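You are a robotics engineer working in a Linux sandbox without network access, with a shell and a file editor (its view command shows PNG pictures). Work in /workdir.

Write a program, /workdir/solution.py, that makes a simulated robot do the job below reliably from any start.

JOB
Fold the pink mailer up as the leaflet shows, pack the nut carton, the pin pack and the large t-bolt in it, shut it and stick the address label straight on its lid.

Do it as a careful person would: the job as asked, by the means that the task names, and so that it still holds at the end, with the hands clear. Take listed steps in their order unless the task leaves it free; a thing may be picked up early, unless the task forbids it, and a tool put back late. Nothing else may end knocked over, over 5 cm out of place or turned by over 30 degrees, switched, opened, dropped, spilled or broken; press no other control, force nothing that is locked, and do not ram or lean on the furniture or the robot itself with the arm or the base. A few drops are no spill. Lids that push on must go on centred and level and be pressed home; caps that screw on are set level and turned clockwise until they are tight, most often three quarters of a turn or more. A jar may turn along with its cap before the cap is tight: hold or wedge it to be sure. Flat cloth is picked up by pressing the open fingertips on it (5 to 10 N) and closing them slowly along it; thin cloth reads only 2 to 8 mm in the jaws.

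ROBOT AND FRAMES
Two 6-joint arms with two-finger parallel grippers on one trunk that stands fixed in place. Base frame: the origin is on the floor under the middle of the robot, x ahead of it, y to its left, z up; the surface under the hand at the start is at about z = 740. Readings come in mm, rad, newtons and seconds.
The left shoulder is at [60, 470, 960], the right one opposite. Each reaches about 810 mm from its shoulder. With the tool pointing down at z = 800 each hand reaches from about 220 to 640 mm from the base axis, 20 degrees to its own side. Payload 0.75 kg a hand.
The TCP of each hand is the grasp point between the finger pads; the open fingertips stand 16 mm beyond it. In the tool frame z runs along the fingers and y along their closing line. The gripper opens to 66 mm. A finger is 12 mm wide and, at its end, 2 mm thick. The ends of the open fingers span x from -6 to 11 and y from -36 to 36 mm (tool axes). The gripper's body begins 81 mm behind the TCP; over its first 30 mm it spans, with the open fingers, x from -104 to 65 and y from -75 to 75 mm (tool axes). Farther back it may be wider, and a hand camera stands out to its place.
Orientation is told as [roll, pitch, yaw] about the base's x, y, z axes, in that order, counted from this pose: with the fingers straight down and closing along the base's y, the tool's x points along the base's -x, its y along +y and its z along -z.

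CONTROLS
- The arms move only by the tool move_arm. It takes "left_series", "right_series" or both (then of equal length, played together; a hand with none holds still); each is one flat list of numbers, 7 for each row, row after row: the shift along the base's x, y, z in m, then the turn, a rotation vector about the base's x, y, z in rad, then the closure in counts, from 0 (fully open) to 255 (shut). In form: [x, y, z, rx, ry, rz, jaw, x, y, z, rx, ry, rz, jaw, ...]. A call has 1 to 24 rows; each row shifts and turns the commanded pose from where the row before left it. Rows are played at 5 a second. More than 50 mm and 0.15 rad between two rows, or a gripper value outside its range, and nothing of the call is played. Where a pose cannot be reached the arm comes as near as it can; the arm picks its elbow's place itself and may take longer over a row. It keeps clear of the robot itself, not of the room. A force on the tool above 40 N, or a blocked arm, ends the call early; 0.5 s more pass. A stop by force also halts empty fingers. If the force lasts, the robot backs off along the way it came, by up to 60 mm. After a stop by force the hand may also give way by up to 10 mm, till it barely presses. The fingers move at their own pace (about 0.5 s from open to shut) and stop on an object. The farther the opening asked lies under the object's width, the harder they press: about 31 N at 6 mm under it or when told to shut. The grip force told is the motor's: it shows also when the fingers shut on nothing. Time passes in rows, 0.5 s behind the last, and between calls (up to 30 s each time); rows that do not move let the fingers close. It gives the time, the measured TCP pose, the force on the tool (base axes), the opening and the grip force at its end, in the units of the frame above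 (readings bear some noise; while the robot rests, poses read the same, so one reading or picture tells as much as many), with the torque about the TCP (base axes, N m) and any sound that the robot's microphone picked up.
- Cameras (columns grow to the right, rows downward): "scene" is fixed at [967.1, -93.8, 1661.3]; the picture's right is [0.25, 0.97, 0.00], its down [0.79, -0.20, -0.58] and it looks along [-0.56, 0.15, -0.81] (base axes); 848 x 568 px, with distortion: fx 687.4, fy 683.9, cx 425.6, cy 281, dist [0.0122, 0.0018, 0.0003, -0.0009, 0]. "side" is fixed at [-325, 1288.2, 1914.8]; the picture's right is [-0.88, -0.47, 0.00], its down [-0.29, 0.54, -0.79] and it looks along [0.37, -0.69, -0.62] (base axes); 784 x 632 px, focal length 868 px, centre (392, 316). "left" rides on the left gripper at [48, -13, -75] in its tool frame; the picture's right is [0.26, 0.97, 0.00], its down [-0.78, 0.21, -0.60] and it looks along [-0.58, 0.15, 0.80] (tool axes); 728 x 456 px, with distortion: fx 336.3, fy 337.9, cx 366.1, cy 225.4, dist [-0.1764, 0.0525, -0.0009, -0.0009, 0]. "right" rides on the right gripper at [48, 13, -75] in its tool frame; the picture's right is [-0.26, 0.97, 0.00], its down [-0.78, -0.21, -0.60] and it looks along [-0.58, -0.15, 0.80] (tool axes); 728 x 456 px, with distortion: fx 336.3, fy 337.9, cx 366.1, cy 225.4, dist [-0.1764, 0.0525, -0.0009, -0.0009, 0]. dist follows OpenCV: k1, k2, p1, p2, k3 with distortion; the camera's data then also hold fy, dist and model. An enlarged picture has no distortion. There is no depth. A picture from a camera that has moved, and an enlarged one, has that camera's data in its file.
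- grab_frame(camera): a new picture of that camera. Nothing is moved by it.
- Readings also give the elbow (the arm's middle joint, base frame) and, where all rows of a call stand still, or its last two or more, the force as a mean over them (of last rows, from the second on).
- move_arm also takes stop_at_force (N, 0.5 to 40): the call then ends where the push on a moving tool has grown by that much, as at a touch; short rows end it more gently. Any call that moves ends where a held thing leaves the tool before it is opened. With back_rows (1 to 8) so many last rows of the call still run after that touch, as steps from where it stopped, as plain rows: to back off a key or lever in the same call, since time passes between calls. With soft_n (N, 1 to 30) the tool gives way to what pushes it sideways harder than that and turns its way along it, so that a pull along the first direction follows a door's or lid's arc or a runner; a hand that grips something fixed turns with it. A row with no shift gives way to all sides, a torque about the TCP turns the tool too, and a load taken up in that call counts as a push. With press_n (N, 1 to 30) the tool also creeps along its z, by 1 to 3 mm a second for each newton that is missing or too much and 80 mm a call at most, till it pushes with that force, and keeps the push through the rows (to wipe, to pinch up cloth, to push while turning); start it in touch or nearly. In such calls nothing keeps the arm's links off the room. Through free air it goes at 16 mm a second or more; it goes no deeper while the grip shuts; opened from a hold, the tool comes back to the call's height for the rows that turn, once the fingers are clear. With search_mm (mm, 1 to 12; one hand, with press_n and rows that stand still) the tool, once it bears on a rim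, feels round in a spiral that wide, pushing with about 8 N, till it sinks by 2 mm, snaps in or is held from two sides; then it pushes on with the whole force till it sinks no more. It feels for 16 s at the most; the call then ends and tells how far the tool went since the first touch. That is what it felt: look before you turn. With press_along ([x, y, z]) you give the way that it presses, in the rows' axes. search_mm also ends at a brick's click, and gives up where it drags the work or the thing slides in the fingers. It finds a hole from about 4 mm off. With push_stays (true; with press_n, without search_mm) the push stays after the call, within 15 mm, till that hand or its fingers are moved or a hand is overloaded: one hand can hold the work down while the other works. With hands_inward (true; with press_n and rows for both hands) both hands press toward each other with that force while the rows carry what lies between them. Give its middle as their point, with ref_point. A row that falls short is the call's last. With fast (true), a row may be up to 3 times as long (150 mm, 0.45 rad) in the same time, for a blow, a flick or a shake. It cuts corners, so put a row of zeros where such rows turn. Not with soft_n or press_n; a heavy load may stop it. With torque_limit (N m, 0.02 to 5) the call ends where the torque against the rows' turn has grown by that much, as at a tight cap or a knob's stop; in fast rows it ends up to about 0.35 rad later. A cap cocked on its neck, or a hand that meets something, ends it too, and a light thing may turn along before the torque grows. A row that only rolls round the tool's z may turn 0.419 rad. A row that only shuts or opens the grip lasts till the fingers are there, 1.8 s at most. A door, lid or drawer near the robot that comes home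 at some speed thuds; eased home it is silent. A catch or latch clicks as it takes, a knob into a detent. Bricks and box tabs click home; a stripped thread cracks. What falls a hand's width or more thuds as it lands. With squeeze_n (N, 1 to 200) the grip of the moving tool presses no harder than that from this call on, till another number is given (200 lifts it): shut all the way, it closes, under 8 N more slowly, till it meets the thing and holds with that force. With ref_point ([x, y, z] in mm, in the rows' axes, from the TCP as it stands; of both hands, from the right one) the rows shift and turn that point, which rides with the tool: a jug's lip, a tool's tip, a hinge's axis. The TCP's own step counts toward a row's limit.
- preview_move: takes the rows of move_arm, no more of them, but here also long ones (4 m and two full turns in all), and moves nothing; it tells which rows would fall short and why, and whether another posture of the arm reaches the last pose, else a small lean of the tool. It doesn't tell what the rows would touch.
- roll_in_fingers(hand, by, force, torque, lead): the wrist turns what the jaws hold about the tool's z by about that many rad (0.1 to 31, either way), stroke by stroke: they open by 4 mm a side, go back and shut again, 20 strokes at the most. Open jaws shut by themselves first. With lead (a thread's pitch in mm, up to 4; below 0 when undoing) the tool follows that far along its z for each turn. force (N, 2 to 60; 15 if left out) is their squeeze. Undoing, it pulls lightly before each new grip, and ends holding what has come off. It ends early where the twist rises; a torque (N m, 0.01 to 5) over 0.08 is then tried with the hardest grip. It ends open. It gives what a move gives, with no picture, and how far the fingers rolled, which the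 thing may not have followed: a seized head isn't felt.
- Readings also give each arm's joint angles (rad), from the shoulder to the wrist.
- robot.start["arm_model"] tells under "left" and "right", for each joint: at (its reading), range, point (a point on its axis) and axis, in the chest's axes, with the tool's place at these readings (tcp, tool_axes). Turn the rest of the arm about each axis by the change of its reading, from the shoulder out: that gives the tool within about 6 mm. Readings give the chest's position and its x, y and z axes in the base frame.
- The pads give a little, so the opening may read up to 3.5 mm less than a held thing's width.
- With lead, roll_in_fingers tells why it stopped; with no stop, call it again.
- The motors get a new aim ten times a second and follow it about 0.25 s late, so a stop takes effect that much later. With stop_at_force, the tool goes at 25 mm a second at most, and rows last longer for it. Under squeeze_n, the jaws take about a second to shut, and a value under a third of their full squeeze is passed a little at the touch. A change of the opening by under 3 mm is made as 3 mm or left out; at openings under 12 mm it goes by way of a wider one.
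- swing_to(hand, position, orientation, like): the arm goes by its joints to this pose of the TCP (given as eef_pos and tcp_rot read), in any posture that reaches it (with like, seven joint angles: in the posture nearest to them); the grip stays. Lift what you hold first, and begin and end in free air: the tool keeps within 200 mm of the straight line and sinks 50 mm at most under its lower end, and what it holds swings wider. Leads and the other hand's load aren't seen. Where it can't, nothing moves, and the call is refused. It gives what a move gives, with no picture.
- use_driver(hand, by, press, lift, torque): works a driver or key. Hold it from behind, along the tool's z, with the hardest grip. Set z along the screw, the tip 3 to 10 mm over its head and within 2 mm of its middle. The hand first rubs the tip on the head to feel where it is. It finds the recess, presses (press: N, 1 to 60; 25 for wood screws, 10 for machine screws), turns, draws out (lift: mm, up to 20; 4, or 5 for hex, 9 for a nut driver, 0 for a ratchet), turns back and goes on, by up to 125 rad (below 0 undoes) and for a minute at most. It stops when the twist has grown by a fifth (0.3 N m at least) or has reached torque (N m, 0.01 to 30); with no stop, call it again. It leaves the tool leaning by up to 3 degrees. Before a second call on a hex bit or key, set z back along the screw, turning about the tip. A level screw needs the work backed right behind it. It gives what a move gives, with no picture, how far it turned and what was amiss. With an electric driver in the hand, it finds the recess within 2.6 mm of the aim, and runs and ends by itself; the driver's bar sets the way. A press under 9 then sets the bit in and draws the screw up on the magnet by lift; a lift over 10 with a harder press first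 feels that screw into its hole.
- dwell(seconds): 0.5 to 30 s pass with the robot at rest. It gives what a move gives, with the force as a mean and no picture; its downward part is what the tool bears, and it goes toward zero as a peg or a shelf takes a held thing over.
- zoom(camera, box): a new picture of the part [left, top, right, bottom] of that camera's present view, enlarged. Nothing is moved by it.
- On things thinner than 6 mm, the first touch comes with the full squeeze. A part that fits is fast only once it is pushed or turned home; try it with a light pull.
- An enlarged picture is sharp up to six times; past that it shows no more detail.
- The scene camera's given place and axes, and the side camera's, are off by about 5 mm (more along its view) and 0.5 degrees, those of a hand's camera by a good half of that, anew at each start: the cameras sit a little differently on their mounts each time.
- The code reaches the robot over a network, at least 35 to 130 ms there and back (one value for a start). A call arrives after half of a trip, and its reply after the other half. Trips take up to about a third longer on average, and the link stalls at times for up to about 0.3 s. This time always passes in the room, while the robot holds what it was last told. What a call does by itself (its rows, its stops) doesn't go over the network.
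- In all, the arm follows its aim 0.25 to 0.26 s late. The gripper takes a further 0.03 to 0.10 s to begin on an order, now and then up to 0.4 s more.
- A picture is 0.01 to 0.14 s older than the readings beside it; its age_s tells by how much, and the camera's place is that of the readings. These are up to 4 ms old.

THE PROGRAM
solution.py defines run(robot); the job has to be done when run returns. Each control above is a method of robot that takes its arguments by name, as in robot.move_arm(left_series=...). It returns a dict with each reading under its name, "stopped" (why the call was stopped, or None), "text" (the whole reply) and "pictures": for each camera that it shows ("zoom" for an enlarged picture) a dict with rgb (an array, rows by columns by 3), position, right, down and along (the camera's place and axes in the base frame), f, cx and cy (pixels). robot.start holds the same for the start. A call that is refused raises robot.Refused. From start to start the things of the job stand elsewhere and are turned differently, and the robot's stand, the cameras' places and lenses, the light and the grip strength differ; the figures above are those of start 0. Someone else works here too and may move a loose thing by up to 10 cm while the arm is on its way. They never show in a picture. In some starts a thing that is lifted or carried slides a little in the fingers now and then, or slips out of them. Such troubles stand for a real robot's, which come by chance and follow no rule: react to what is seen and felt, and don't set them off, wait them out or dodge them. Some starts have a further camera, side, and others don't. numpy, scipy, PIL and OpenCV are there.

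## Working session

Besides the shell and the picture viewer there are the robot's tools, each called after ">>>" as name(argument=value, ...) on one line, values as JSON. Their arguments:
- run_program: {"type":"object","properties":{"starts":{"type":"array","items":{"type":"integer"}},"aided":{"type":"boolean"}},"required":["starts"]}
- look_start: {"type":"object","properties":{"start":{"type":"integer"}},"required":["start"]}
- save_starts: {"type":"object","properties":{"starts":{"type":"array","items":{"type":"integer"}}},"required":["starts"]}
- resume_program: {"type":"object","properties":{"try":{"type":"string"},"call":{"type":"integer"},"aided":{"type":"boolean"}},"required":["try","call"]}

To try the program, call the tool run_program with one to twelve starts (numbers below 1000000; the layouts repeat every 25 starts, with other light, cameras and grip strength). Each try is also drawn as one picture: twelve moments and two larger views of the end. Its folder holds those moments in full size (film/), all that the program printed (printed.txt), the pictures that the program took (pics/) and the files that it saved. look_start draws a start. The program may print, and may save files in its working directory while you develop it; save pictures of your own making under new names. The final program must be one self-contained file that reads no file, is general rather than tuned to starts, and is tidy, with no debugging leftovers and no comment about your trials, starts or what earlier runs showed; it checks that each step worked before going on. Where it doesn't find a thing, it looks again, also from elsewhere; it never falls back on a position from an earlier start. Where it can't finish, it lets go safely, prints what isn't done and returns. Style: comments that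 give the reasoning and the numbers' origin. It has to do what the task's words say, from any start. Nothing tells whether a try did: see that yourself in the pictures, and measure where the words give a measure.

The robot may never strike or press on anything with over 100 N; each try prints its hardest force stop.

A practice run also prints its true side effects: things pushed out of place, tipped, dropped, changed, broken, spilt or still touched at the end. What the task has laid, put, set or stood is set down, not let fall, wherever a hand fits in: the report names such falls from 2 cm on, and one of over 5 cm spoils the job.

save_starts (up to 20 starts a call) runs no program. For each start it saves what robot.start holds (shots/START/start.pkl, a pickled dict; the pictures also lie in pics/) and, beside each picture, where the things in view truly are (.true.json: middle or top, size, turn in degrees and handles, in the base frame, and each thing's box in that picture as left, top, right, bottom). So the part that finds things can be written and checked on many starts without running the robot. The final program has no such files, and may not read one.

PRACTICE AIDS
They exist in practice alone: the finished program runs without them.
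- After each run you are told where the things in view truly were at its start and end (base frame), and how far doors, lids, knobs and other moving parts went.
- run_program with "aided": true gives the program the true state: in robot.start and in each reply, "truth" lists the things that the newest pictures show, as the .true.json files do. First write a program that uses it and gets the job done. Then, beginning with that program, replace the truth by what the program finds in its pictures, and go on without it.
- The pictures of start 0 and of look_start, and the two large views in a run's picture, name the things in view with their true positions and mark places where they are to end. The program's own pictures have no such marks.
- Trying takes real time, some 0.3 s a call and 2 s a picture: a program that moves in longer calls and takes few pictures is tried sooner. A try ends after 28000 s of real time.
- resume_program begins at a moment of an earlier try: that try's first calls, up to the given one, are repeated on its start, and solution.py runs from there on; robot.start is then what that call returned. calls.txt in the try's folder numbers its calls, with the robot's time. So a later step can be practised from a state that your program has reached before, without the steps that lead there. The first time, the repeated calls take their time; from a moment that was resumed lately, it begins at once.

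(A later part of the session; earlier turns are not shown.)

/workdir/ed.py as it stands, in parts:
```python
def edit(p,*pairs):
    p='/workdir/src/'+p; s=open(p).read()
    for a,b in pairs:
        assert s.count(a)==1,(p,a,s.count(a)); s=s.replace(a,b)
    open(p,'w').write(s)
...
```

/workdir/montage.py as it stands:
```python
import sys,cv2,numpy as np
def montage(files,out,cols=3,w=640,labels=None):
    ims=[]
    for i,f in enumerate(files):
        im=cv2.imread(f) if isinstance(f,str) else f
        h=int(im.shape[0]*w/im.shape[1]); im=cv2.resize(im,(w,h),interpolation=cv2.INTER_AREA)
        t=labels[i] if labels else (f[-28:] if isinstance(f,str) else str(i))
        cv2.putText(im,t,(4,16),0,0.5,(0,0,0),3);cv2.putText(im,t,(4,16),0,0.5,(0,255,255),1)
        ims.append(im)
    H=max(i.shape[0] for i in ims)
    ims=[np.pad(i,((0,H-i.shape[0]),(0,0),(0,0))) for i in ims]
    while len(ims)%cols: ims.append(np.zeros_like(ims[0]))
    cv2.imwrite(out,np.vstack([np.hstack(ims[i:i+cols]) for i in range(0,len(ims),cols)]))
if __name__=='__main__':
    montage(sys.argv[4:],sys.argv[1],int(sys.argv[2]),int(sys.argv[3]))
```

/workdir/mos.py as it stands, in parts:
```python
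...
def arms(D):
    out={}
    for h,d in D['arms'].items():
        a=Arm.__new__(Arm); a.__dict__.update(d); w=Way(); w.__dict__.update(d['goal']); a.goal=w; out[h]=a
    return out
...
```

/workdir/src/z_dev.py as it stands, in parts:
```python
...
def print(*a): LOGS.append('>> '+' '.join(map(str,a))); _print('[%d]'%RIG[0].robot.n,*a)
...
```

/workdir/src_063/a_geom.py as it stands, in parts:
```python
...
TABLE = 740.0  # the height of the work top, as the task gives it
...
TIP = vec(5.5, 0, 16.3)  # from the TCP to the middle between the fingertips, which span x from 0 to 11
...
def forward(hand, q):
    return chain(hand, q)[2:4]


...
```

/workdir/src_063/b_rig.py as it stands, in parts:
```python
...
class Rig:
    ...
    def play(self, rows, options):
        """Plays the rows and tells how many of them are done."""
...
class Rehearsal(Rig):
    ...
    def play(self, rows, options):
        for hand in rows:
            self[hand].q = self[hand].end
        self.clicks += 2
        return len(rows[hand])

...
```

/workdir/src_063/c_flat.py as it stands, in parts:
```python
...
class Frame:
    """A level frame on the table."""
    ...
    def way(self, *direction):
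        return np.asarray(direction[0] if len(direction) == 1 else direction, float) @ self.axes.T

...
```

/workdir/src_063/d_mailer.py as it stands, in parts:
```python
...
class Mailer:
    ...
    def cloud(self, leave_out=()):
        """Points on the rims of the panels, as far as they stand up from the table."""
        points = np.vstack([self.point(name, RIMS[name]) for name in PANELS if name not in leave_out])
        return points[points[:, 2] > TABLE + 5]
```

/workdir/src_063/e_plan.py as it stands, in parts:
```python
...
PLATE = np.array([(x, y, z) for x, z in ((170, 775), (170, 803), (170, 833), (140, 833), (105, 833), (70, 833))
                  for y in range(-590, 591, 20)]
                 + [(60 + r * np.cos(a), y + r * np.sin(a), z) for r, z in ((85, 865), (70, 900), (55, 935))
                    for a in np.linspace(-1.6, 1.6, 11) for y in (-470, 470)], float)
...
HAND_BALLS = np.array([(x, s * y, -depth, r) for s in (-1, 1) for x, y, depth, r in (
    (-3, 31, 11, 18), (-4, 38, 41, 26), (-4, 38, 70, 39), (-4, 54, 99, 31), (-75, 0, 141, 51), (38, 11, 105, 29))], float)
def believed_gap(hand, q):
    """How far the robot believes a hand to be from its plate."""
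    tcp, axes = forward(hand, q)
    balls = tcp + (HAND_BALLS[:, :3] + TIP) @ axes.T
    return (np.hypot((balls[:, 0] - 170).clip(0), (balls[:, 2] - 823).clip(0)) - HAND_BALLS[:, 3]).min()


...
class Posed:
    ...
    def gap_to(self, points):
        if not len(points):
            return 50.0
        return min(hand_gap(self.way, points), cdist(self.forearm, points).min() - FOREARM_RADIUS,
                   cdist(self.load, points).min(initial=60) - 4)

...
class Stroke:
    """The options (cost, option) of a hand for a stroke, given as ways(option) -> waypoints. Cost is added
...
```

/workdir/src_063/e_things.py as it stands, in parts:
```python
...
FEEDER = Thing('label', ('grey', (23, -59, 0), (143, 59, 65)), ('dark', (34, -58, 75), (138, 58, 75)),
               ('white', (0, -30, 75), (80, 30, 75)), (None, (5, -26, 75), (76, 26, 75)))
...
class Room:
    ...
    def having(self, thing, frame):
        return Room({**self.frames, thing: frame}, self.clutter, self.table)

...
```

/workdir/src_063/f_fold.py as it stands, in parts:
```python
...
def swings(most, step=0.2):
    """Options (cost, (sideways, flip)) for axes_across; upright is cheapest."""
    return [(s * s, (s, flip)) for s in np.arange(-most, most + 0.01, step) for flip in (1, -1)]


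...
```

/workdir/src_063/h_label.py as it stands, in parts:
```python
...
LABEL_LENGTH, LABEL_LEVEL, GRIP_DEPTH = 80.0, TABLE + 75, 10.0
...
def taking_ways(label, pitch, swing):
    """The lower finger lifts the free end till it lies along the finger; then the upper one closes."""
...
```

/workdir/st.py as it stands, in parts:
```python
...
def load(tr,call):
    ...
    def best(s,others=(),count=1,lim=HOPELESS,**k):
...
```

View /workdir/v/a.png

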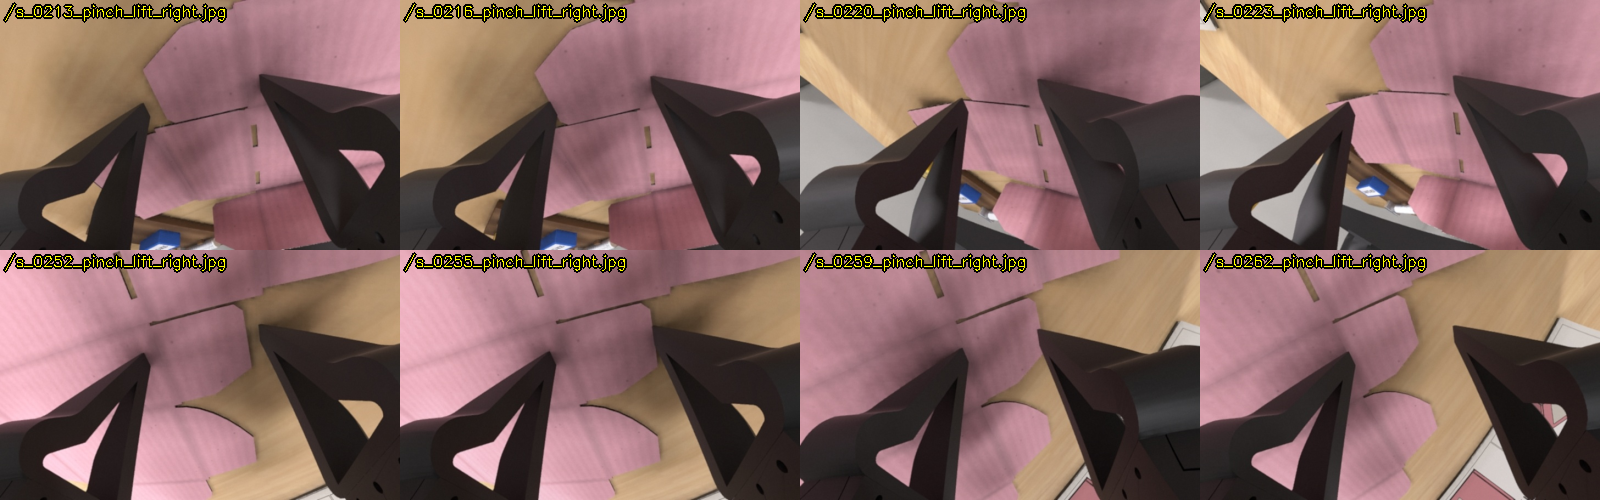

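```bash
cd /workdir
sed -n 1,263p src/e_plan.py
```

```text
# ---------------------------------------------------------------------------------------------
# Keeping clear. The hand is a set of solids measured on pictures of it, in the tool's x, its y and
# the distance behind the fingertips. Everything else is a cloud of points.
# ---------------------------------------------------------------------------------------------
HAND_BLOCKS = np.array([[(-25, -75, 87), (22, 75, 115)],  # rail
                        [(20, -25, 87), (64, 25, 110)],  # camera
                        [(-116, -23, 104), (-25, 23, 155)],  # bracket opposite the camera
                        [(-38, -36, 115), (36, 36, 245)]], float)  # wrist
FOREARM_RADIUS = 38.0
# The plate that the arms stand on overhangs the table up to x = 170; their feet taper upward from it.
PLATE = np.array([(x, y, z) for x, z in ((170, 775), (170, 803), (170, 833), (140, 833), (105, 833), (70, 833))
                  for y in range(-590, 591, 20)]
                 + [(60 + r * np.cos(a), y + r * np.sin(a), z) for r, z in ((85, 865), (70, 900), (55, 935))
                    for a in np.linspace(-1.6, 1.6, 11) for y in (-470, 470)], float)


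# The robot refuses poses that it believes to touch the plate. Its belief, as preview_move tells it, is
# met within 4 mm by these balls (x, y, z from the fingertips, radius) on the hand as the motors read it.
HAND_BALLS = np.array([(x, s * y, -depth, r) for s in (-1, 1) for x, y, depth, r in (
    (-3, 31, 11, 18), (-4, 38, 41, 26), (-4, 38, 70, 39), (-4, 54, 99, 31), (-75, 0, 141, 51), (38, 11, 105, 29))], float)


def believed_gap(hand, q):
    """How far the robot believes a hand to be from its plate."""
    tcp, axes = forward(hand, q)
    balls = tcp + (HAND_BALLS[:, :3] + TIP) @ axes.T
    return (np.hypot((balls[:, 0] - 170).clip(0), (balls[:, 2] - 823).clip(0)) - HAND_BALLS[:, 3]).min()


def finger_size(depth):
    """Half the width and the thickness of a finger, so far behind its tip."""
    return np.minimum(5.5 + 0.36 * depth, 28), np.minimum(1.5 + 0.45 * depth, 26)


def block_rims(low, high, step):
    """Points round the sides of a block."""
    (x0, y0, z0), (x1, y1, z1) = low, high
    ring = along_lines([(x0, y0), (x0, y1), (x1, y1), (x1, y0)], step)
    return np.vstack([np.column_stack([ring, np.full(len(ring), z)]) for z in np.linspace(z0, z1, int((z1 - z0) / 35) + 2)])


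BODY_POINTS = np.vstack([block_rims(*block, 26) for block in HAND_BLOCKS])


def opening_at(jaw):
    return 66 * (1 - jaw / 255)


@functools.cache
def hand_points(opening):
    """Points on the hand in its own axes, from the fingertips."""
    fingers = [(i * finger_size(d)[0], j * (opening / 2 + finger_size(d)[1]), d)
               for d in (0, 14, 28, 42, 56, 70) for i in (-1, 0, 1) for j in (-1, 1)]
    return np.vstack([fingers, BODY_POINTS]) * (1, 1, -1)


def finger_solids(way):
    """The corners of a solid round each finger."""
    half = opening_at(way.jaw) / 2
    return [way.tip + np.array([(i * (finger_size(d)[0] + 2), s * (half + y), -d) for d in (-2, 30, 60, 80) for i in (-1, 1)
                                for y in (-2, finger_size(d)[1] + 2)]) @ way.axes.T for s in (-1, 1)]


def hand_gap(way, points):
    """The least distance from the hand to the points; below 0 where one lies inside it."""
    p = (points - way.tip) @ way.axes * (1, 1, -1)
    p = p[(np.abs(p - (-26, 0, 122)) < (140, 125, 175)).all(1)]
    if not len(p):
        return 50.0
    out = np.maximum(HAND_BLOCKS[:, None, 0] - p, p - HAND_BLOCKS[:, None, 1])
    gap = (np.linalg.norm(out.clip(0), axis=2) + out.max(2).clip(max=0)).min()
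    wide, thick = finger_size(p[:, 2])
    fingers = np.max([0.94 * (np.abs(p[:, 0]) - wide), -p[:, 2], p[:, 2] - 88,
                      0.91 * (np.abs(p[:, 1]) - opening_at(way.jaw) / 2 - thick)], 0)
    return min(gap, fingers.min(), 50.0)


class Posed:
    """An arm at a waypoint."""

    def __init__(self, arm, way, q):
        self.way, self.q = way, q
        elbow, wrist = chain(arm.hand, q + arm.offsets)[:2]
        self.forearm = wrist + arm.shift + np.outer(np.arange(9) / 8, elbow - wrist)
        self.points = way.tip + hand_points(round(opening_at(way.jaw))) @ way.axes.T
        self.load = way.tip + arm.load @ way.axes.T

    def gap_to(self, points):
        if not len(points):
            return 50.0
        return min(hand_gap(self.way, points), cdist(self.forearm, points).min() - FOREARM_RADIUS,
                   cdist(self.load, points).min(initial=60) - 4)

    def gap_to_arm(self, other):
        if cdist(self.points[::7], other.points[::7]).min() > 110:
            return 50.0
        return min(self.gap_to(other.points), other.gap_to(self.points),
                   cdist(self.forearm, other.forearm).min() - 2 * FOREARM_RADIUS)


def posed_now(arm):
    return Posed(arm, Way(*arm.pose(), arm.goal.jaw), arm.q)


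def lack(have, want):
    """0 where there is as much as wanted, 1 where there is none; it goes on rising from there."""
    return (max(want - have, 0) / want) ** 2


def follow(arm, ways):
    """The arm at each of the waypoints, and a cost for the worst posture; None where it cannot follow."""
    path, cost = [], 0.0
    for way in ways:
        q = arm.joints_for(way.tip, way.axes, path[-1] if path else None)
        if q is None or (spare := np.minimum(q - JOINT_MIN, JOINT_MAX - q) - 0.08).min() < 0:
            return None
        # A straight wrist or elbow makes the joints race, and near a limit the aim would pass it.
        cost = max(cost, 6 * lack(q[4], 0.55) + 6 * lack(q[2] - 0.25, 0.55) + 6 * lack(JOINT_MAX[4] - q[4], 0.3)
                   + 0.05 * q[3] ** 2 + 0.01 * q[5] ** 2
                   + 9 * lack(believed_gap(arm.hand, q) - 5, 15) + 5 * lack(spare[[0, 1, 3, 5]].min(), 0.3))
        path.append(q)
    return [Posed(arm, way, q) for way, q in zip(ways, path)], cost


# A stroke that costs 2 just grazes the card or passes a thing at 7 mm. Up to FAIR it is taken as it is.
FAIR, HOPELESS = 4.0, 11.0


class Choice:
    """An option for a stroke with its cost and the poses that it takes."""

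    def __init__(self, cost, option, poses):
        self.cost, self.option, self.poses = cost, option, poses


class Stroke:
    """The options (cost, option) of a hand for a stroke, given as ways(option) -> waypoints. Cost is added
    for a poor posture and for coming near the table, the things on it and the given points of card.
    Card that the stroke takes along is in the way only of the waypoints before the one numbered `moves`."""

    def __init__(self, rig, hand, options, ways, card=(), moves=None):
        self.rig, self.hand, self.ways, self.card, self.moves = rig, hand, ways, card, moves
        self.options, self.known = sorted(options, key=lambda o: o[0]), {}

    def judge(self, cost, option):
        poses, posture = follow(self.rig[self.hand], self.ways(option)) or ([], np.inf)
        cost += posture
        # The first 36 points are the fingers, which may touch the table.
        for weight, wanted, gaps in ((8, 15, (p.points[36:, 2].min() - TABLE for p in poses)),
                                     (2, 8, (p.gap_to(self.card) for p in poses[:self.moves])),
                                     (8, 15, (p.gap_to(self.rig.room.points) for p in poses))):
            if cost < HOPELESS:
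                cost += weight * lack(min(gaps), wanted)
        return Choice(cost, option, poses)

    def best(self, others=(), count=1, limit=HOPELESS):
        """The cheapest choices, with cost added for coming near the given poses of the other arm."""
        best = []
        for i, (cost, option) in enumerate(self.options):
            if cost >= limit:
                break
            alone = self.known[i] = self.known.get(i) or self.judge(cost, option)
            cost = alone.cost
            for mine, other in ((mine, other) for mine in alone.poses[::-1] for other in others):
                if cost >= limit:
                    break
                cost = max(cost, alone.cost + 8 * lack(mine.gap_to_arm(other), 25))
            if cost < limit:
                best = sorted(best + [Choice(cost, option, alone.poses)], key=lambda c: c.cost)[:count]
                limit = best[-1].cost if len(best) == count else limit
        return best


def best_stroke(rig, strokes, what, others=()):
    """The hand of the cheapest of the strokes, and how it is done."""
    plans = [(stroke.hand, plan) for stroke in strokes for plan in stroke.best(others, 1, rig.limit)]
    if not plans:
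        raise Trouble(f'the hands cannot get at the {what}')
    hand, plan = min(plans, key=lambda each: each[1].cost)
    rig.cost = max(rig.cost, plan.cost)
    return hand, plan


def best_hand(rig, hands, options, ways, card, what, others=()):
    """The same for one stroke that any of the hands may do."""
    return best_stroke(rig, [Stroke(rig, hand, options, ways, card) for hand in hands], what, others)


def best_pair(rig, firsts, seconds, what):
    """The cheapest way to do one of the strokes `firsts` while the other hand does its stroke in `seconds`."""
    best, limit = None, rig.limit
    for hand, first in sorted(((s.hand, c) for s in firsts for c in s.best((), 8, limit)), key=lambda each: each[1].cost):
        for second in seconds[other_hand(hand)].best(first.poses, 1, limit - first.cost - 0.1):
            best, limit = (hand, first, second), first.cost + second.cost
    if best is None:
        raise Trouble(f'the hands cannot get at the {what}')
    rig.cost = max(rig.cost, limit)
    return best


def other_hand(hand):
    return 'left' if hand == 'right' else 'right'


def is_easy(q):
    """The arm is aimed up to 20 mm beyond where it comes to rest, so elbow and wrist need some spare."""
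    return q is not None and q[2] > 0.72 and 0.3 < q[4] < 1.95 and (q > JOINT_MIN + 0.1).all() and (q < JOINT_MAX - 0.1).all()


def travel(rig, hand, q, jaw=None, card=()):
    """Goes to the joint angles q through free air: straight in the joints where that is clear, else
    by way of higher places."""
    arm, other = rig[hand], posed_now(rig[other_hand(hand)])
    jaw = arm.goal.jaw if jaw is None else jaw
    start = arm.joints_for(arm.goal.tip, arm.goal.axes, arm.q)
    start = arm.q if start is None else start

    def raised(q, by):
        tip, axes = arm.pose(q)
        for share, inward in ((1, 0.3), (1, 0.7), (1, 1.2), (0.6, 1.2)):
            up = arm.joints_for(tip + share * by * (UP + inward * unit((shoulder(hand) - tip) * (0.3, 1, 0))), axes, q)
            if is_easy(up):
                return up
        return q

    def poses_on(corners):
        poses = []
        for a, b in zip(corners, corners[1:]):
            (p0, a0), (p1, a1) = arm.pose(a), arm.pose(b)
            count = int(max(np.linalg.norm(p1 - p0) / 30, (np.abs(b - a) * (19, 19, 14, 9, 9, 9)).max())) + 1
            poses += [Posed(arm, Way(*arm.pose(x), jaw), x) for x in np.linspace(a, b, count + 1)[1:]]
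        return poses

    def gaps(p):
        return vec(p.points[:, 2].min() - TABLE, p.gap_to(rig.room.points), p.gap_to_arm(other) - 10, p.gap_to(card) + 8,
                   believed_gap(hand, p.q))

    # 20 mm are wanted all round, but no more than there is at the two ends.
    wanted = np.minimum(20, np.minimum(*[gaps(Posed(arm, Way(*arm.pose(x), jaw), x)) for x in (start, q)]) - 2)
    routes = [[], [raised(start, 50), raised(q, 50)], [raised(start, 120), raised(q, 120)],
              [raised(start, 100), arm.lookout, raised(q, 100)], [raised(start, 190), raised(q, 190)]]
    best = None
    for route in routes:
        poses = poses_on([start, *route, q])
        spare = min((gaps(p) - wanted).min() for p in poses)
        if best is None or spare > best[0]:
            best = spare, poses
        if spare >= 0:
            break
    if best[0] < -12:
        raise Trouble(f'there is no clear way for the {hand} hand')
    rig.move({hand: [p.way for p in best[1]]}, step=48)


def go_home(rig, hand, card=()):
    """Takes a hand to its lookout and opens it."""
    q = rig[hand].lookout
    if np.abs(q - rig[hand].q).max() > 0.1:
        travel(rig, hand, q, card=card)
    if rig[hand].goal.jaw != OPEN:
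        rig.move({hand: Way(jaw=OPEN)}, rest=2)
```

```bash
cd /workdir && sed -n 1,45p src/h_label.py; sed -n 68,135p src/h_label.py
```

```text
# ---------------------------------------------------------------------------------------------
# The label. Its frame lies at the middle of the free end, with x toward the feeder.
# ---------------------------------------------------------------------------------------------
# It is 80 by 60 mm and lies on the feeder, 75 mm over the table, with 20 mm of it standing free.
LABEL_LENGTH, LABEL_LEVEL, GRIP_DEPTH = 80.0, TABLE + 75, 10.0
LABEL = Thing('stuck label', ('grey', (0, -30, 0), (LABEL_LENGTH, 30, 0)))
WHITE_LABEL = Thing('label', ('white', (0, -30, 0), (LABEL_LENGTH, 30, 0)))


def label_axes(frame, pitch, swing):
    """Tool axes for fingers that point along the label and down at it by `pitch`."""
    return axes_across(frame.way(np.sin(pitch), 0, np.cos(pitch)), *swing)


def lower_finger_way(frame, pitch, swing, x, z, opening, order=None):
    """The waypoint that has the tip of the finger under the label at x and z of the frame."""
    axes = label_axes(frame, pitch, swing)
    return Way(frame(x, 0, z) + swing[1] * axes[:, 1] * opening / 2, axes, jaw_for(opening if order is None else order))


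def taking_ways(label, pitch, swing):
    """The lower finger lifts the free end till it lies along the finger; then the upper one closes."""
    into, across = vec(np.cos(pitch), -np.sin(pitch)), vec(np.sin(pitch), np.cos(pitch))

    def way(edge, opening=50):
        return lower_finger_way(label, pitch, swing, *(edge + GRIP_DEPTH * into), opening)

    # The label bends where it leaves the feeder, so its edge rises on an arc of the free length.
    arc = [20 * vec(1 - np.cos(a), np.sin(a)) for a in np.linspace(0, 0.8 * pitch, 6)]
    come = [way(vec(-10, 50)), way(vec(-10, 0)), way(-3 * across)]
    close = [way(arc[-1], opening) for opening in (36, 22, 10, 0)] + [Way(jaw=SHUT)] * 5
    peel = [way(arc[-1] + by, 0) for by in ((5, 12), (18, 38), (30, 62), (26, 105))]
    return come, [way(edge) for edge in arc], close, peel


def label_place(mailer, du=0.0, dv=0.0):
    """Where the label is to lie on the lid: 22 mm right of the middle, as the leaflet shows."""
    return Frame(*mailer.frame(du - LABEL_LENGTH / 2, dv - 22, 0)[:2], mailer.frame.yaw, TABLE + BOX_TOP)


def label_on_lid(rig, mailer):
    """The frame of the label as the hands see it on the lid from their lookouts, or None."""
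    place, views = label_place(mailer), []


def stick_label(rig, mailer):
    """Peels the label off the feeder, which stands on the right, and lays it on the lid."""
    hand, card, place = 'right', mailer.cloud(), label_place(mailer)
    if label_on_lid(rig, mailer):
        return
    feeder = locate(rig, mailer, FEEDER, hand) if rig.real else rig.room.frames[FEEDER]
    label = Frame(*feeder.origin[:2], feeder.yaw, LABEL_LEVEL)

    def taking(option):
        come, lift, close, peel = taking_ways(label, *option)
        return [come[0], come[1], lift[-1], close[3], peel[-1]]

    def laying(option):
        come, lay, leave = laying_ways(place, *option)
        return [come[0], *lay[::4], lay[-1], leave[-2], backed_off(leave[-1], 30)]

    def lay_plan(take):
        options = [(abs(last - 0.7), (last, take.option[1])) for last in np.arange(0.6, 1.3, 0.1)]
        return Stroke(rig, hand, options, laying).best(limit=rig.limit)

    room = rig.room
    try:
        # The fingers come close to the feeder's front, so there only its top counts.
        rig.room = room.having(FEEDER, Frame(*feeder(16, 0, 0)[:2], feeder.yaw, TABLE - 14))
        takes = [take for flip in (1, -1) for take in Stroke(
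            rig, hand, [(2 * (pitch - 0.7) + cost, (pitch, swing)) for pitch in np.arange(0.7, 1.41, 0.1)
                        for cost, swing in swings(0.6) if swing[1] == flip], taking, card).best(count=4)]
    finally:
        rig.room = room
    plans = [(take, lay) for take in takes for lay in lay_plan(take)]
    if not plans:
        raise Trouble('the hands cannot get at the label')
    take, lay = min(plans, key=lambda both: both[0].cost + both[1].cost)
    rig.cost = max(rig.cost, lay.cost)
    go_home(rig, 'left', card)
    travel(rig, hand, take.poses[0].q, take.poses[0].way.jaw, card)
    # A look from above and one from just before the label take out what error the arm has in this posture.
    for _ in range(2):
        if rig.real:
            view = view_from(rig, hand)
            rig.check(view.match(WHITE_LABEL, label)[0] > 0, 'the label is not where it should be')
            # Glare on the feeder can pass for label, so only a correction of the arm's size is believed.
            seen = refine(WHITE_LABEL, [view], label, level_too=True)[0]
            label = seen if distance(seen, label) < 7 else label
        come, lift, close, peel = taking_ways(label, *take.option)
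        rig.move({hand: come[1]}, step=12, squeeze_n=12)
        rig.settle([hand], 1.2, 2)
    rig.move({hand: come[2:] + lift}, step=4)
    rig.move({hand: close}, step=4)
    # As far as the hand has ended beside its goal, the label sits off the middle of the fingers.
    aside = feeder.way(0, 1, 0) @ (rig[hand].pose()[0] - rig[hand].goal.tip)
    rig.move({hand: peel}, step=6, free=False)
    rig[hand].load = np.array([(x, 0, z) for x in (-30, 0, 30) for z in (0, 35, 70)], float)
    # Trailing its aim, the hand lays the label some 2 mm short and 2 mm to the right.
    come, down, leave = laying_ways(label_place(mailer, 2, 2 + aside), *lay.option)
    travel(rig, hand, lay.poses[0].q, card=card)
    rig.move({hand: come[1]}, step=12)
    rig.settle([hand], 1.2, 2)
    rig.move({hand: down}, step=5)
    rig[hand].load = NO_LOAD
    rig.move({hand: leave}, step=4)
    rig.move({hand: backed_off(leave[-1], 30)})
    rig.check(label_on_lid(rig, mailer), 'the label is not on the lid')


def press_label(rig, mailer):
```

```bash
cd /workdir && grep -B4 -A4 "trouble in" runs/063_start63/log.txt runs/063_start53/log.txt | cut -d/ -f3- | cut -c1-250; grep -n "" runs/063_start63/solution.py | sed -n '1893,1896p'; ls runs/063_start63/s_* runs/063_start53/s_*; grep -n "def let_go" -A14 src/*.py | cut -d- -f3-; grep -n "def withdraw" -A28 src/*.py | cut -d- -f3-
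```

```text
log.txt- 425  848s seen (375.4 -120.8 -2.2) lfe=93 front=79 sh [0.95, 0.95]
log.txt- 425 == fold the right front ear 1
log.txt-     plan right front ear r ([0.2, -1.0], 0.6) ([-101.0, 44.0, 0.8, -1.0], 2.6)
log.txt-   ! call 433 stopped in row 2 (right hand): the force on the tool passed its limit at 42 N (the readings are from after the stop); the commande
log.txt:   trouble in fold_front_ear 1893 ('l dP [-0.2  0.3 -1.1] F [ 1.  0. 13.] op 1.4', array([316. , -71.7, 787.2])) ('r dP [-0.5 -0.3  1. ] F [ 3.  3. -4.] op 63.0', array([ 293.3, -198.5,  777.5]))
log.txt->> fold the right front ear: a move was stopped: stopped in row 2 (right hand): the force on the tool passed its limit at 42 N (the readings are from after the stop); the commanded pose is now the measured one
log.txt- 446  894s seen (377.8 -119.2 -2.7) rfe=-6 front=79 sh [0.95, 0.95]
log.txt- 446 == fold the right front ear 2
log.txt-     plan right front ear r ([0.2, -1.0], 0.6) ([-101.0, 44.0, 0.8, -1.0], 2.4)
--
log.txt- 352  657s seen (379.1 -9.2 -6.9)  sh [0.97, 0.97]
log.txt- 352 == fold the left front ear 1
log.txt-     plan left front ear l ([0.2, 1.0], 0.4) ([-101.0, -44.0, -0.8, 1.0], 2.3)
log.txt-   ! call 362 stopped in row 13 (left hand): the force on the tool passed its limit at 40 N (the readings are from after the stop); the commande
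log.txt:   trouble in fold_front_ear 1893 ('l dP [-0.5  0.1 -0. ] F [ 1. -2.  0.] op 45.6', array([341.6,  66.7, 785.6])) ('r dP [-0.7  0.3 -0.2] F [1. 2. 7.] op 1.4', array([316.8, -46.8, 789.7]))
log.txt->> fold the left front ear: a move was stopped: stopped in row 13 (left hand): the force on the tool passed its limit at 40 N (the readings are from after the stop); the commanded pose is now the measured one
log.txt- 376  700s seen (382.4 -15.2 -7.9) lfe=48 front=80 sh [0.96, 0.98]
log.txt- 376 == fold the left front ear 2
log.txt-     plan left front ear l ([0.2, 1.0], 0.4) ([-101.0, -44.0, -0.8, 1.0], 2.4)
1893:    rig.move({hand: way[1:] + [Way(jaw=SHUT)] * 5}, step=14, free=False)
1894:    rig.move({hand: way[-1:1:-1]}, step=16, free=False)
1895:    rig.move({hand: backed_off(way[2], 45)})
1896:    hold.release(rig, other_hand(hand))
runs/063_start53/s_0364_trouble_scene.jpg
runs/063_start53/s_0365_trouble_side.jpg
runs/063_start63/s_0435_trouble_scene.jpg
runs/063_start63/s_0436_trouble_side.jpg
src/f_fold.py:595:def let_go(rig, hand, opening=26, away=55 * UP):
    """Takes the load off a grip, opens it and goes away."""
    way = rig[hand].goal
    rig.move({hand: [Way(), Way(), Way(jaw=jaw_for(opening))]}, free=False, rest=3)
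    rig.move({hand: Way(way.tip + away)}, step=15)


def withdraw(rig, hands=SIDE):
    """After trouble: lets go and lifts the hands off the work."""
    for hand in hands:
        arm = rig[hand]
        arm.load = NO_LOAD
        if arm.goal.tip[2] < TABLE + 190:
            try:
                let_go(rig, hand, min(arm.opening + 14, 66), 60 * unit(UP - arm.goal.axes[:, 2]))
src/f_fold.py:602:def withdraw(rig, hands=SIDE):
    """After trouble: lets go and lifts the hands off the work."""
    for hand in hands:
        arm = rig[hand]
        arm.load = NO_LOAD
        if arm.goal.tip[2] < TABLE + 190:
            try:
                let_go(rig, hand, min(arm.opening + 14, 66), 60 * unit(UP - arm.goal.axes[:, 2]))
            except Trouble as trouble:
                print(trouble)
```

```bash
cd /workdir && rm -f v/a.png; python montage.py v/a.png 2 700 runs/063_start63/s_043* runs/063_start53/s_036*
```

```text
(no output)
```

View /workdir/v/a.png

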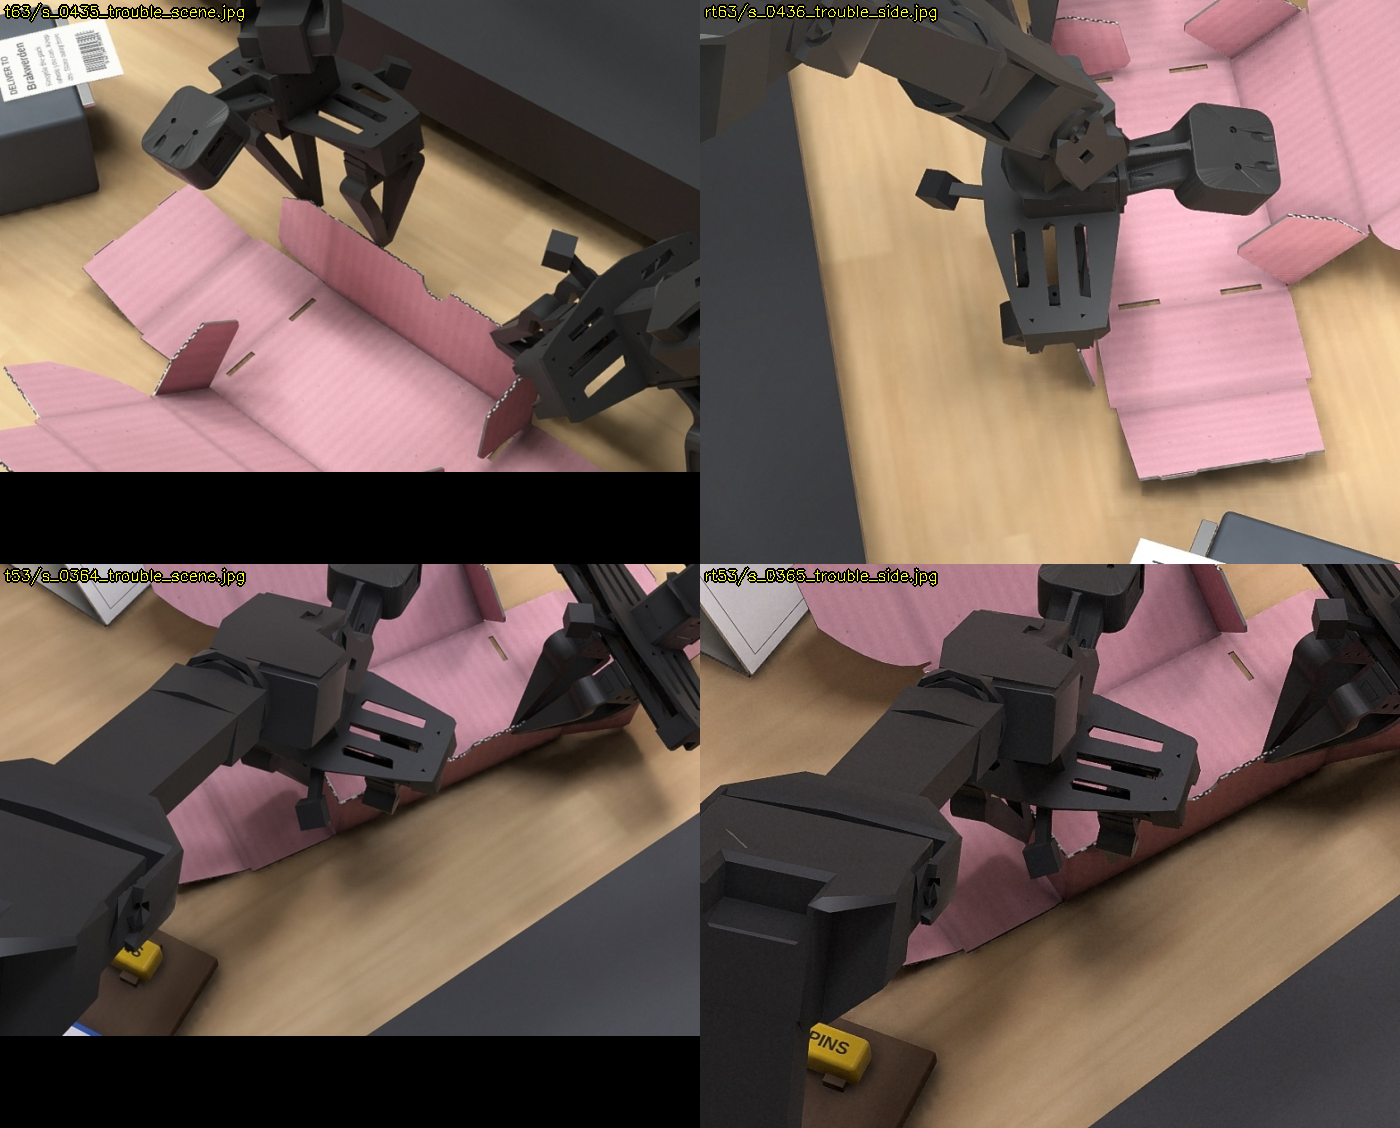

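```bash
cd /workdir && cat > t_ref.py <<'EOF'
from st import *
import lib
S=pickle.load(open('runs/063_start56/states.pkl','rb')); c=max(k for k in S if k<=732)
rig,M=load('063_start56',c); F=rig.room.frames[FEEDER]; label=Frame(340.6,-461.2,F.yaw,LABEL_LEVEL); print(F.origin,np.degrees(F.yaw))
def taking(option):
    come, lift, close, peel = taking_ways(label, *option)
    return [come[0], come[1], lift[-1], close[3], peel[-1]]
rig.room=rig.room.having(FEEDER, Frame(*F(16, 0, 0)[:2], F.yaw, TABLE - 14))
for flip in (1,-1):
  for t in Stroke(rig,'right',[(2*(p-.7)+c,(p,s)) for p in np.arange(.7,1.41,.1) for c,s in swings(.6) if s[1]==flip],taking,M.cloud()).best(count=6):
    p=t.poses[1]; tcp,ax=forward('right',p.q)
    print(np.round(np.hstack(t.option),1),'%.1f'%t.cost,[int(believed_gap('right',x.q)) for x in t.poses],[int(x.gap_to(PLATE)) for x in t.poses],p.q.round(2),'read tip',(tcp+ax@TIP).round(),'true',p.way.tip.round(),'wrist',p.forearm[0].round(),'elbow',p.forearm[-1].round())
print(rig['right'].offsets.round(3),rig['right'].play.round(3))
EOF
python t_ref.py; grep "call 745\|call 769" runs/063_start56/log.txt; sed -n 25,58p src/b_rig.py
```

```text
[ 309.1 -486.8  740. ] 39.348497229059554
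[0.7 0.  1. ] 0.5 [94, 71, 84, 67, 138] [50, 50, 50, 50, 50] [-0.5  0.1  2.7  1.6  0.8 -1.2] read tip [ 347. -453.  826.] true [ 351. -452.  828.] wrist [ 227. -561.  967.] elbow [ 145. -514. 1251.]
[0.8 0.  1. ] 0.5 [102, 77, 91, 72, 149] [50, 50, 50, 50, 50] [-0.4  0.1  2.7  1.6  0.7 -1.1] read tip [ 348. -453.  824.] true [ 352. -452.  825.] wrist [ 239. -551.  980.] elbow [ 133. -501. 1256.]
[0.9 0.  1. ] 0.6 [110, 83, 99, 79, 158] [50, 50, 50, 50, 50] [-0.4  0.   2.6  1.4  0.6 -0.8] read tip [ 350. -453.  821.] true [ 353. -451.  823.] wrist [ 252. -541.  992.] elbow [ 125. -491. 1259.]
[ 0.8 -0.2  1. ] 0.8 [111, 90, 103, 85, 156] [50, 50, 50, 50, 50] [-0.5  0.2  2.5  1.2  0.8 -0.8] read tip [ 348. -453.  824.] true [ 352. -452.  825.] wrist [ 269. -582.  976.] elbow [ 156. -519. 1247.]
[ 0.9 -0.2  1. ] 0.8 [119, 95, 111, 91, 163] [50, 50, 50, 50, 50] [-0.4  0.1  2.5  1.1  0.8 -0.7] read tip [ 349. -453.  821.] true [ 353. -451.  823.] wrist [ 282. -572.  988.] elbow [ 151. -509. 1250.]
[ 0.7 -0.2  1. ] 0.8 [104, 85, 97, 80, 147] [50, 50, 50, 50, 50] [-0.6  0.2  2.5  1.3  0.9 -1. ] read tip [ 347. -453.  826.] true [ 351. -452.  828.] wrist [ 257. -592.  963.] elbow [ 164. -532. 1242.]
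[ 0.7  0.  -1. ] 0.5 [90, 50, 64, 41, 135] [50, 49, 50, 45, 50] [-0.5  0.1  2.7  1.7  0.8  1.9] read tip [ 348. -452.  827.] true [ 351. -452.  828.] wrist [ 220. -553.  967.] elbow [ 141. -510. 1253.]
[ 0.7 -0.2 -1. ] 0.9 [100, 62, 76, 54, 143] [50, 50, 50, 50, 50] [-0.6  0.2  2.6  1.3  0.9  2.1] read tip [ 348. -453.  826.] true [ 351. -452.  828.] wrist [ 249. -585.  965.] elbow [ 158. -527. 1245.]
[ 0.7  0.2 -1. ] 1.0 [80, 36, 50, 28, 127] [50, 41, 50, 37, 50] [-0.3  0.1  2.9  2.2  0.7  1.6] read tip [ 348. -451.  827.] true [ 351. -452.  828.] wrist [ 196. -517.  963.] elbow [ 136. -495. 1256.]
[ 0.7 -0.4 -1. ] 1.8 [111, 74, 89, 66, 152] [50, 50, 50, 50, 50] [-0.6  0.3  2.4  1.1  1.1  2.3] read tip [ 348. -453.  826.] true [ 351. -452.  828.] wrist [ 282. -611.  957.] elbow [ 181. -545. 1232.]
[ 0.8 -0.2 -1. ] 2.4 [108, 74, 90, 68, 153] [50, 50, 50, 50, 50] [-0.5  0.1  2.6  1.2  0.8  2.3] read tip [ 349. -453.  824.] true [ 352. -452.  825.] wrist [ 261. -575.  978.] elbow [ 150. -515. 1250.]
[ 1.1  0.6 -1. ] 2.7 [73, 33, 53, 33, 133] [50, 42, 50, 41, 50] [ 0.4  0.   2.8 -2.1  0.5  0.3] read tip [ 352. -448.  817.] true [ 354. -451.  817.] wrist [ 212. -403.  974.] elbow [ 126. -440. 1259.]
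[-0.   0.  -0.   0.   0.   0.1] [0. 0. 0. 0. 0. 0.]
   ! call 745 right hand out of reach, approached as far as the arm can: row 1 (row 1: the arm would meet the robot's body; short by 8.0 mm and 
   ! call 769 right hand out of reach, approached as far as the arm can: row 5 (row 5: the arm would meet the robot's body; short by 3.0 mm and 
    place (N mm) that the hand is to exert."""

    def __init__(self, tip=None, axes=None, jaw=None, push=(0, 0, 0), twist=(0, 0, 0)):
        self.tip, self.axes, self.jaw = tip, axes, jaw
        self.push, self.twist = vec(*push), vec(*twist)


class Arm:
    """One arm. Its calibration is `offsets` of the joints, a `shift` of the shoulder and the error of the
    camera's `mount`. `aim` is the joint angles that the motors aim at, `goal` the last waypoint asked for,
    `lookout` where the hand waits and watches, and `load` the points of what it carries, in its own axes."""

    def __init__(self, hand, reply):
        self.hand = hand
        self.offsets, self.shift, self.mount = np.zeros(6), np.zeros(3), np.zeros(6)
        self.play, self.eye, self.load = PLAY.copy(), None, NO_LOAD
        self.read(reply)
        self.aim = self.q.copy()
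        self.drag = np.zeros(6)
        self.goal = Way(*self.pose(), OPEN)
        self.lookout = self.end = self.q

    def read(self, reply):
        hand = self.hand
        self.tcp = np.array(reply[hand + '_eef_pos'], float)
        self.tcp_axes = Rotation.from_euler('xyz', reply[hand + '_tcp_rot']).as_matrix() @ DOWN_TOOL
        self.q = np.delete(np.array(reply[hand + '_joint angles'], float), 2)
        self.opening = reply[hand + '_opening']
        self.force = np.array(reply.get(hand + '_mean force', reply[hand + '_contact_force']), float)
        self.torque = np.array(reply[hand + '_torque'], float)

    def pose(self, q=None):
        """The true place between the fingertips and the true tool axes, now or at the joint readings q."""
        tcp, axes = forward(self.hand, (self.q if q is None else q) + self.offsets)
```

```bash
cd /workdir && python - <<'EOF'
from ed import *
edit('e_plan.py',('''    """How far the robot believes a hand to be from its plate."""
    tcp, axes = forward(hand, q)
    balls = tcp + (HAND_BALLS[:, :3] + TIP) @ axes.T
    return (np.hypot((balls[:, 0] - 170).clip(0), (balls[:, 2] - 823).clip(0)) - HAND_BALLS[:, 3]).min()
''','''    """How far the robot believes a hand to be from its plate and from the feet of its arms."""
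    tcp, axes = forward(hand, q)
    x, y, z = (tcp + (HAND_BALLS[:, :3] + TIP) @ axes.T).T
    plate = np.hypot((x - 170).clip(0), (z - 823).clip(0))
    foot = np.hypot(x - 60, np.abs(y) - 470) - np.interp(z, (865, 935), (90, 60))
    return (np.minimum(plate, foot) - HAND_BALLS[:, 3]).min()
'''))
EOF
cat lib.py | head -20; cat src/[a-y]_*.py > solution.py; python t_ref.py | cut -c1-70
```

```text
"""exec the sources for offline use"""
import glob,os,pickle,json
import numpy as np
for f in sorted(glob.glob('/workdir/src/[a-y]_*.py')): exec(compile(open(f).read(),f,'exec'))
np.set_printoptions(precision=1,suppress=True,linewidth=170)
def arms_of(tr,call):
    st=pickle.loads(pickle.load(open(glob.glob(f'/workdir/runs/{tr}*/states.pkl')[0],'rb'))[call]); out={}
    for h,d in st['arms'].items():
        a=Arm.__new__(Arm); a.__dict__.update(d); w=Way(); w.__dict__.update(d['goal']); a.goal=w; out[h]=a
    return out,st
[ 309.1 -486.8  740. ] 39.348497229059554
[0.7 0.  1. ] 0.5 [94, 71, 84, 67, 124] [50, 50, 50, 50, 50] [-0.5  0.
[0.8 0.  1. ] 0.5 [102, 77, 91, 72, 129] [50, 50, 50, 50, 50] [-0.4  0
[0.9 0.  1. ] 0.6 [110, 83, 99, 79, 135] [50, 50, 50, 50, 50] [-0.4  0
[ 0.8 -0.2  1. ] 0.8 [111, 90, 103, 85, 140] [50, 50, 50, 50, 50] [-0.
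[ 0.9 -0.2  1. ] 0.8 [119, 95, 111, 91, 146] [50, 50, 50, 50, 50] [-0.
[ 0.7 -0.2  1. ] 0.8 [104, 85, 97, 80, 135] [50, 50, 50, 50, 50] [-0.6
[ 0.7  0.  -1. ] 0.5 [43, 34, 49, 28, 62] [50, 49, 50, 45, 50] [-0.5  
[ 0.7 -0.2 -1. ] 0.9 [57, 51, 65, 46, 73] [50, 50, 50, 50, 50] [-0.6  
[ 0.7  0.2 -1. ] 1.0 [40, 26, 42, 20, 61] [50, 41, 50, 37, 50] [-0.3  
[ 0.7 -0.4 -1. ] 1.8 [79, 74, 87, 66, 93] [50, 50, 50, 50, 50] [-0.6  
[ 0.8 -0.2 -1. ] 2.4 [65, 63, 75, 58, 81] [50, 50, 50, 50, 50] [-0.5  
[ 1.1  0.6 -1. ] 2.7 [73, 33, 53, 33, 109] [50, 42, 50, 41, 50] [ 0.4 
[-0.   0.  -0.   0.   0.   0.1] [0. 0. 0. 0. 0. 0.]
```

```bash
cd /workdir && grep -l preview_move *.py; f=$(grep -l preview_move *.py | grep -v mock | xargs ls -t | head -1); echo $f; cat $f | cut -c1-220 | head -40
```

```text
e1.py
e50.py
solution.py
solution.py
"""Folds the pink mailer, packs the three items in it, shuts it and sticks the address label on its lid.

The readings of the arms are some millimetres and degrees off, so the arms are first calibrated on
pictures of the flat blank. The job is then a list of steps. Each is rehearsed on a model of the arms
and the table, and where the hands lack room for it the mailer is slid to a better place. After each
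step the hands' cameras measure where the mailer lies and how its panels stand, and whatever has not
worked, or has come undone, is done again.

Folded card springs back by about half. So every panel is either folded far beyond its final angle
and held there, or held by one hand until the other has locked it.
"""
import copy
import functools
import itertools
import re

import cv2
import numpy as np
from scipy.optimize import least_squares, minimize
from scipy.spatial.distance import cdist
from scipy.spatial.transform import Rotation

# ---------------------------------------------------------------------------------------------
# Geometry. Lengths are in mm and angles in rad. A pose is a pair (point, 3 x 3 matrix of axes).
# ---------------------------------------------------------------------------------------------
TABLE = 740.0  # the height of the work top, as the task gives it
UP = np.array([0.0, 0.0, 1.0])
DOWN_TOOL = np.diag([-1.0, 1.0, -1.0])  # the tool's axes where roll, pitch and yaw read 0
SIDE = {'left': 1, 'right': -1}
rad = np.radians


def vec(*x):
    return np.array(x, float)


def cross(a, b):
    return vec(a[1] * b[2] - a[2] * b[1], a[2] * b[0] - a[0] * b[2], a[0] * b[1] - a[1] * b[0])
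```

```bash
cd /workdir && cat e50.py | cut -c1-260; grep -n "^def forward" -B22 -A8 src/a_geom.py | head -70
```

```text
def _exp(robot):
    rig=Rig(robot); rng=np.random.default_rng(int(robot.start['left_eef_pos'][0])); out=[]
    def row(p0,a0,p1,a1,j): return [*((p1-p0)/1000),*turn_of(a1@a0.T),j]
    def rnd(lean=.6):
        w=rng.uniform(0,2*np.pi); return leaning_axes(rng.uniform(0,lean)*vec(np.cos(w),np.sin(w),0),about_z(rng.uniform(0,2*np.pi))@vec(0,1,0))
    def ok(h,p,a):
        q=inverse(h,p,a); return q is not None and (q>JOINT_MIN+.25).all() and (q<JOINT_MAX-.3).all() and q[4]>.5 and abs(q[3])<1.5 and abs(q[5])<2.6
    set_lookouts(rig,Frame(360,0,0)); go_home(rig,'right'); go_home(rig,'left')
    def lead(h,p,a,j):
        q0=rig[h].q; q1=inverse(h,p+120*UP,a); P=[forward(h,x) for x in np.linspace(q0,q1,6)]+[(p,a)]
        return sum((row(*u,*v,j) for u,v in zip(P,P[1:])),[])
    n=0
    while n<150:
        h='left'; p=vec(360,rng.uniform(-40,200),rng.uniform(757,830)); a=rnd(); j=float(rng.choice([0,255])); d=vec(-190,0,0)
        if not(ok(h,p,a) and ok(h,p+d,a) and ok(h,p+120*UP,a)): continue
        n+=1; r=robot._r.preview_move(left_series=lead(h,p,a,j)+row(p,a,p+d,a,j)); out.append(('plate',h,p,a,j,d,r['text']))
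        if n<3: _print(r['text'])
    n=0
    while n<200:
        pr=vec(rng.uniform(330,420),rng.uniform(-120,0),rng.uniform(757,820)); ar=rnd(.7); p=pr+vec(rng.uniform(-60,60),330,rng.uniform(-30,50)); p[2]=max(p[2],757); a=rnd(.7); d=vec(0,-300,0)
        if not(ok('right',pr,ar) and ok('right',pr+120*UP,ar) and ok('left',p,a) and ok('left',p+d*.8,a) and ok('left',p+120*UP,a)): continue
        n+=1; r=robot._r.preview_move(left_series=lead('left',p,a,0)+row(p,a,p+d,a,0),right_series=lead('right',pr,ar,255)+[0]*6+[255]); out.append(('arm',p,a,pr,ar,d,r['text']))
        if n<3: _print(r['text'])
    pickle.dump(out,open('prev.pkl','wb'))
DEV['run']=_exp
92-def chain(hand, q):
93-    """Elbow, wrist, TCP, tool axes and the joints' axes at the joint angles q."""
94-    g = -SIDE[hand]
95-    a0 = about_z(g * q[0])
96-    a1 = a0 @ about_y(q[1])
97-    a2 = a1 @ about_y(q[2])
98-    a3 = a2 @ about_z(g * q[3])
99-    a4 = a3 @ about_y(q[4])
100-    a5 = a4 @ about_z(g * q[5])
101-    elbow = shoulder(hand) + a1 @ vec(ELBOW_SET, 0, UPPER_ARM)
102-    wrist = elbow + a2[:, 2] * FOREARM
103-    tcp = wrist + a5[:, 2] * HAND
104-    return elbow, wrist, tcp, a5, [g * UP, a1[:, 1], a2[:, 1], g * a3[:, 2], a4[:, 1], g * a5[:, 2]]
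105-
106-
107-def jacobian(hand, q):
108-    """How the TCP shifts and turns with each joint."""
109-    elbow, wrist, tcp, _, spin = chain(hand, q)
110-    lever = tcp - np.array([shoulder(hand)] * 2 + [elbow] + [wrist] * 3)
111-    return np.hstack([np.cross(spin, lever), spin]).T
112-
113-
114:def forward(hand, q):
115-    return chain(hand, q)[2:4]
116-
117-
118-def inverse(hand, tcp, axes, near=None):
119-    """Joint angles with the elbow up, or None out of reach. The rolls go on from the angles `near`."""
120-    g = -SIDE[hand]
121-    d = tcp - axes[:, 2] * HAND - shoulder(hand)
122-    upper, set_angle = np.hypot(ELBOW_SET, UPPER_ARM), np.arctan2(ELBOW_SET, UPPER_ARM)
```

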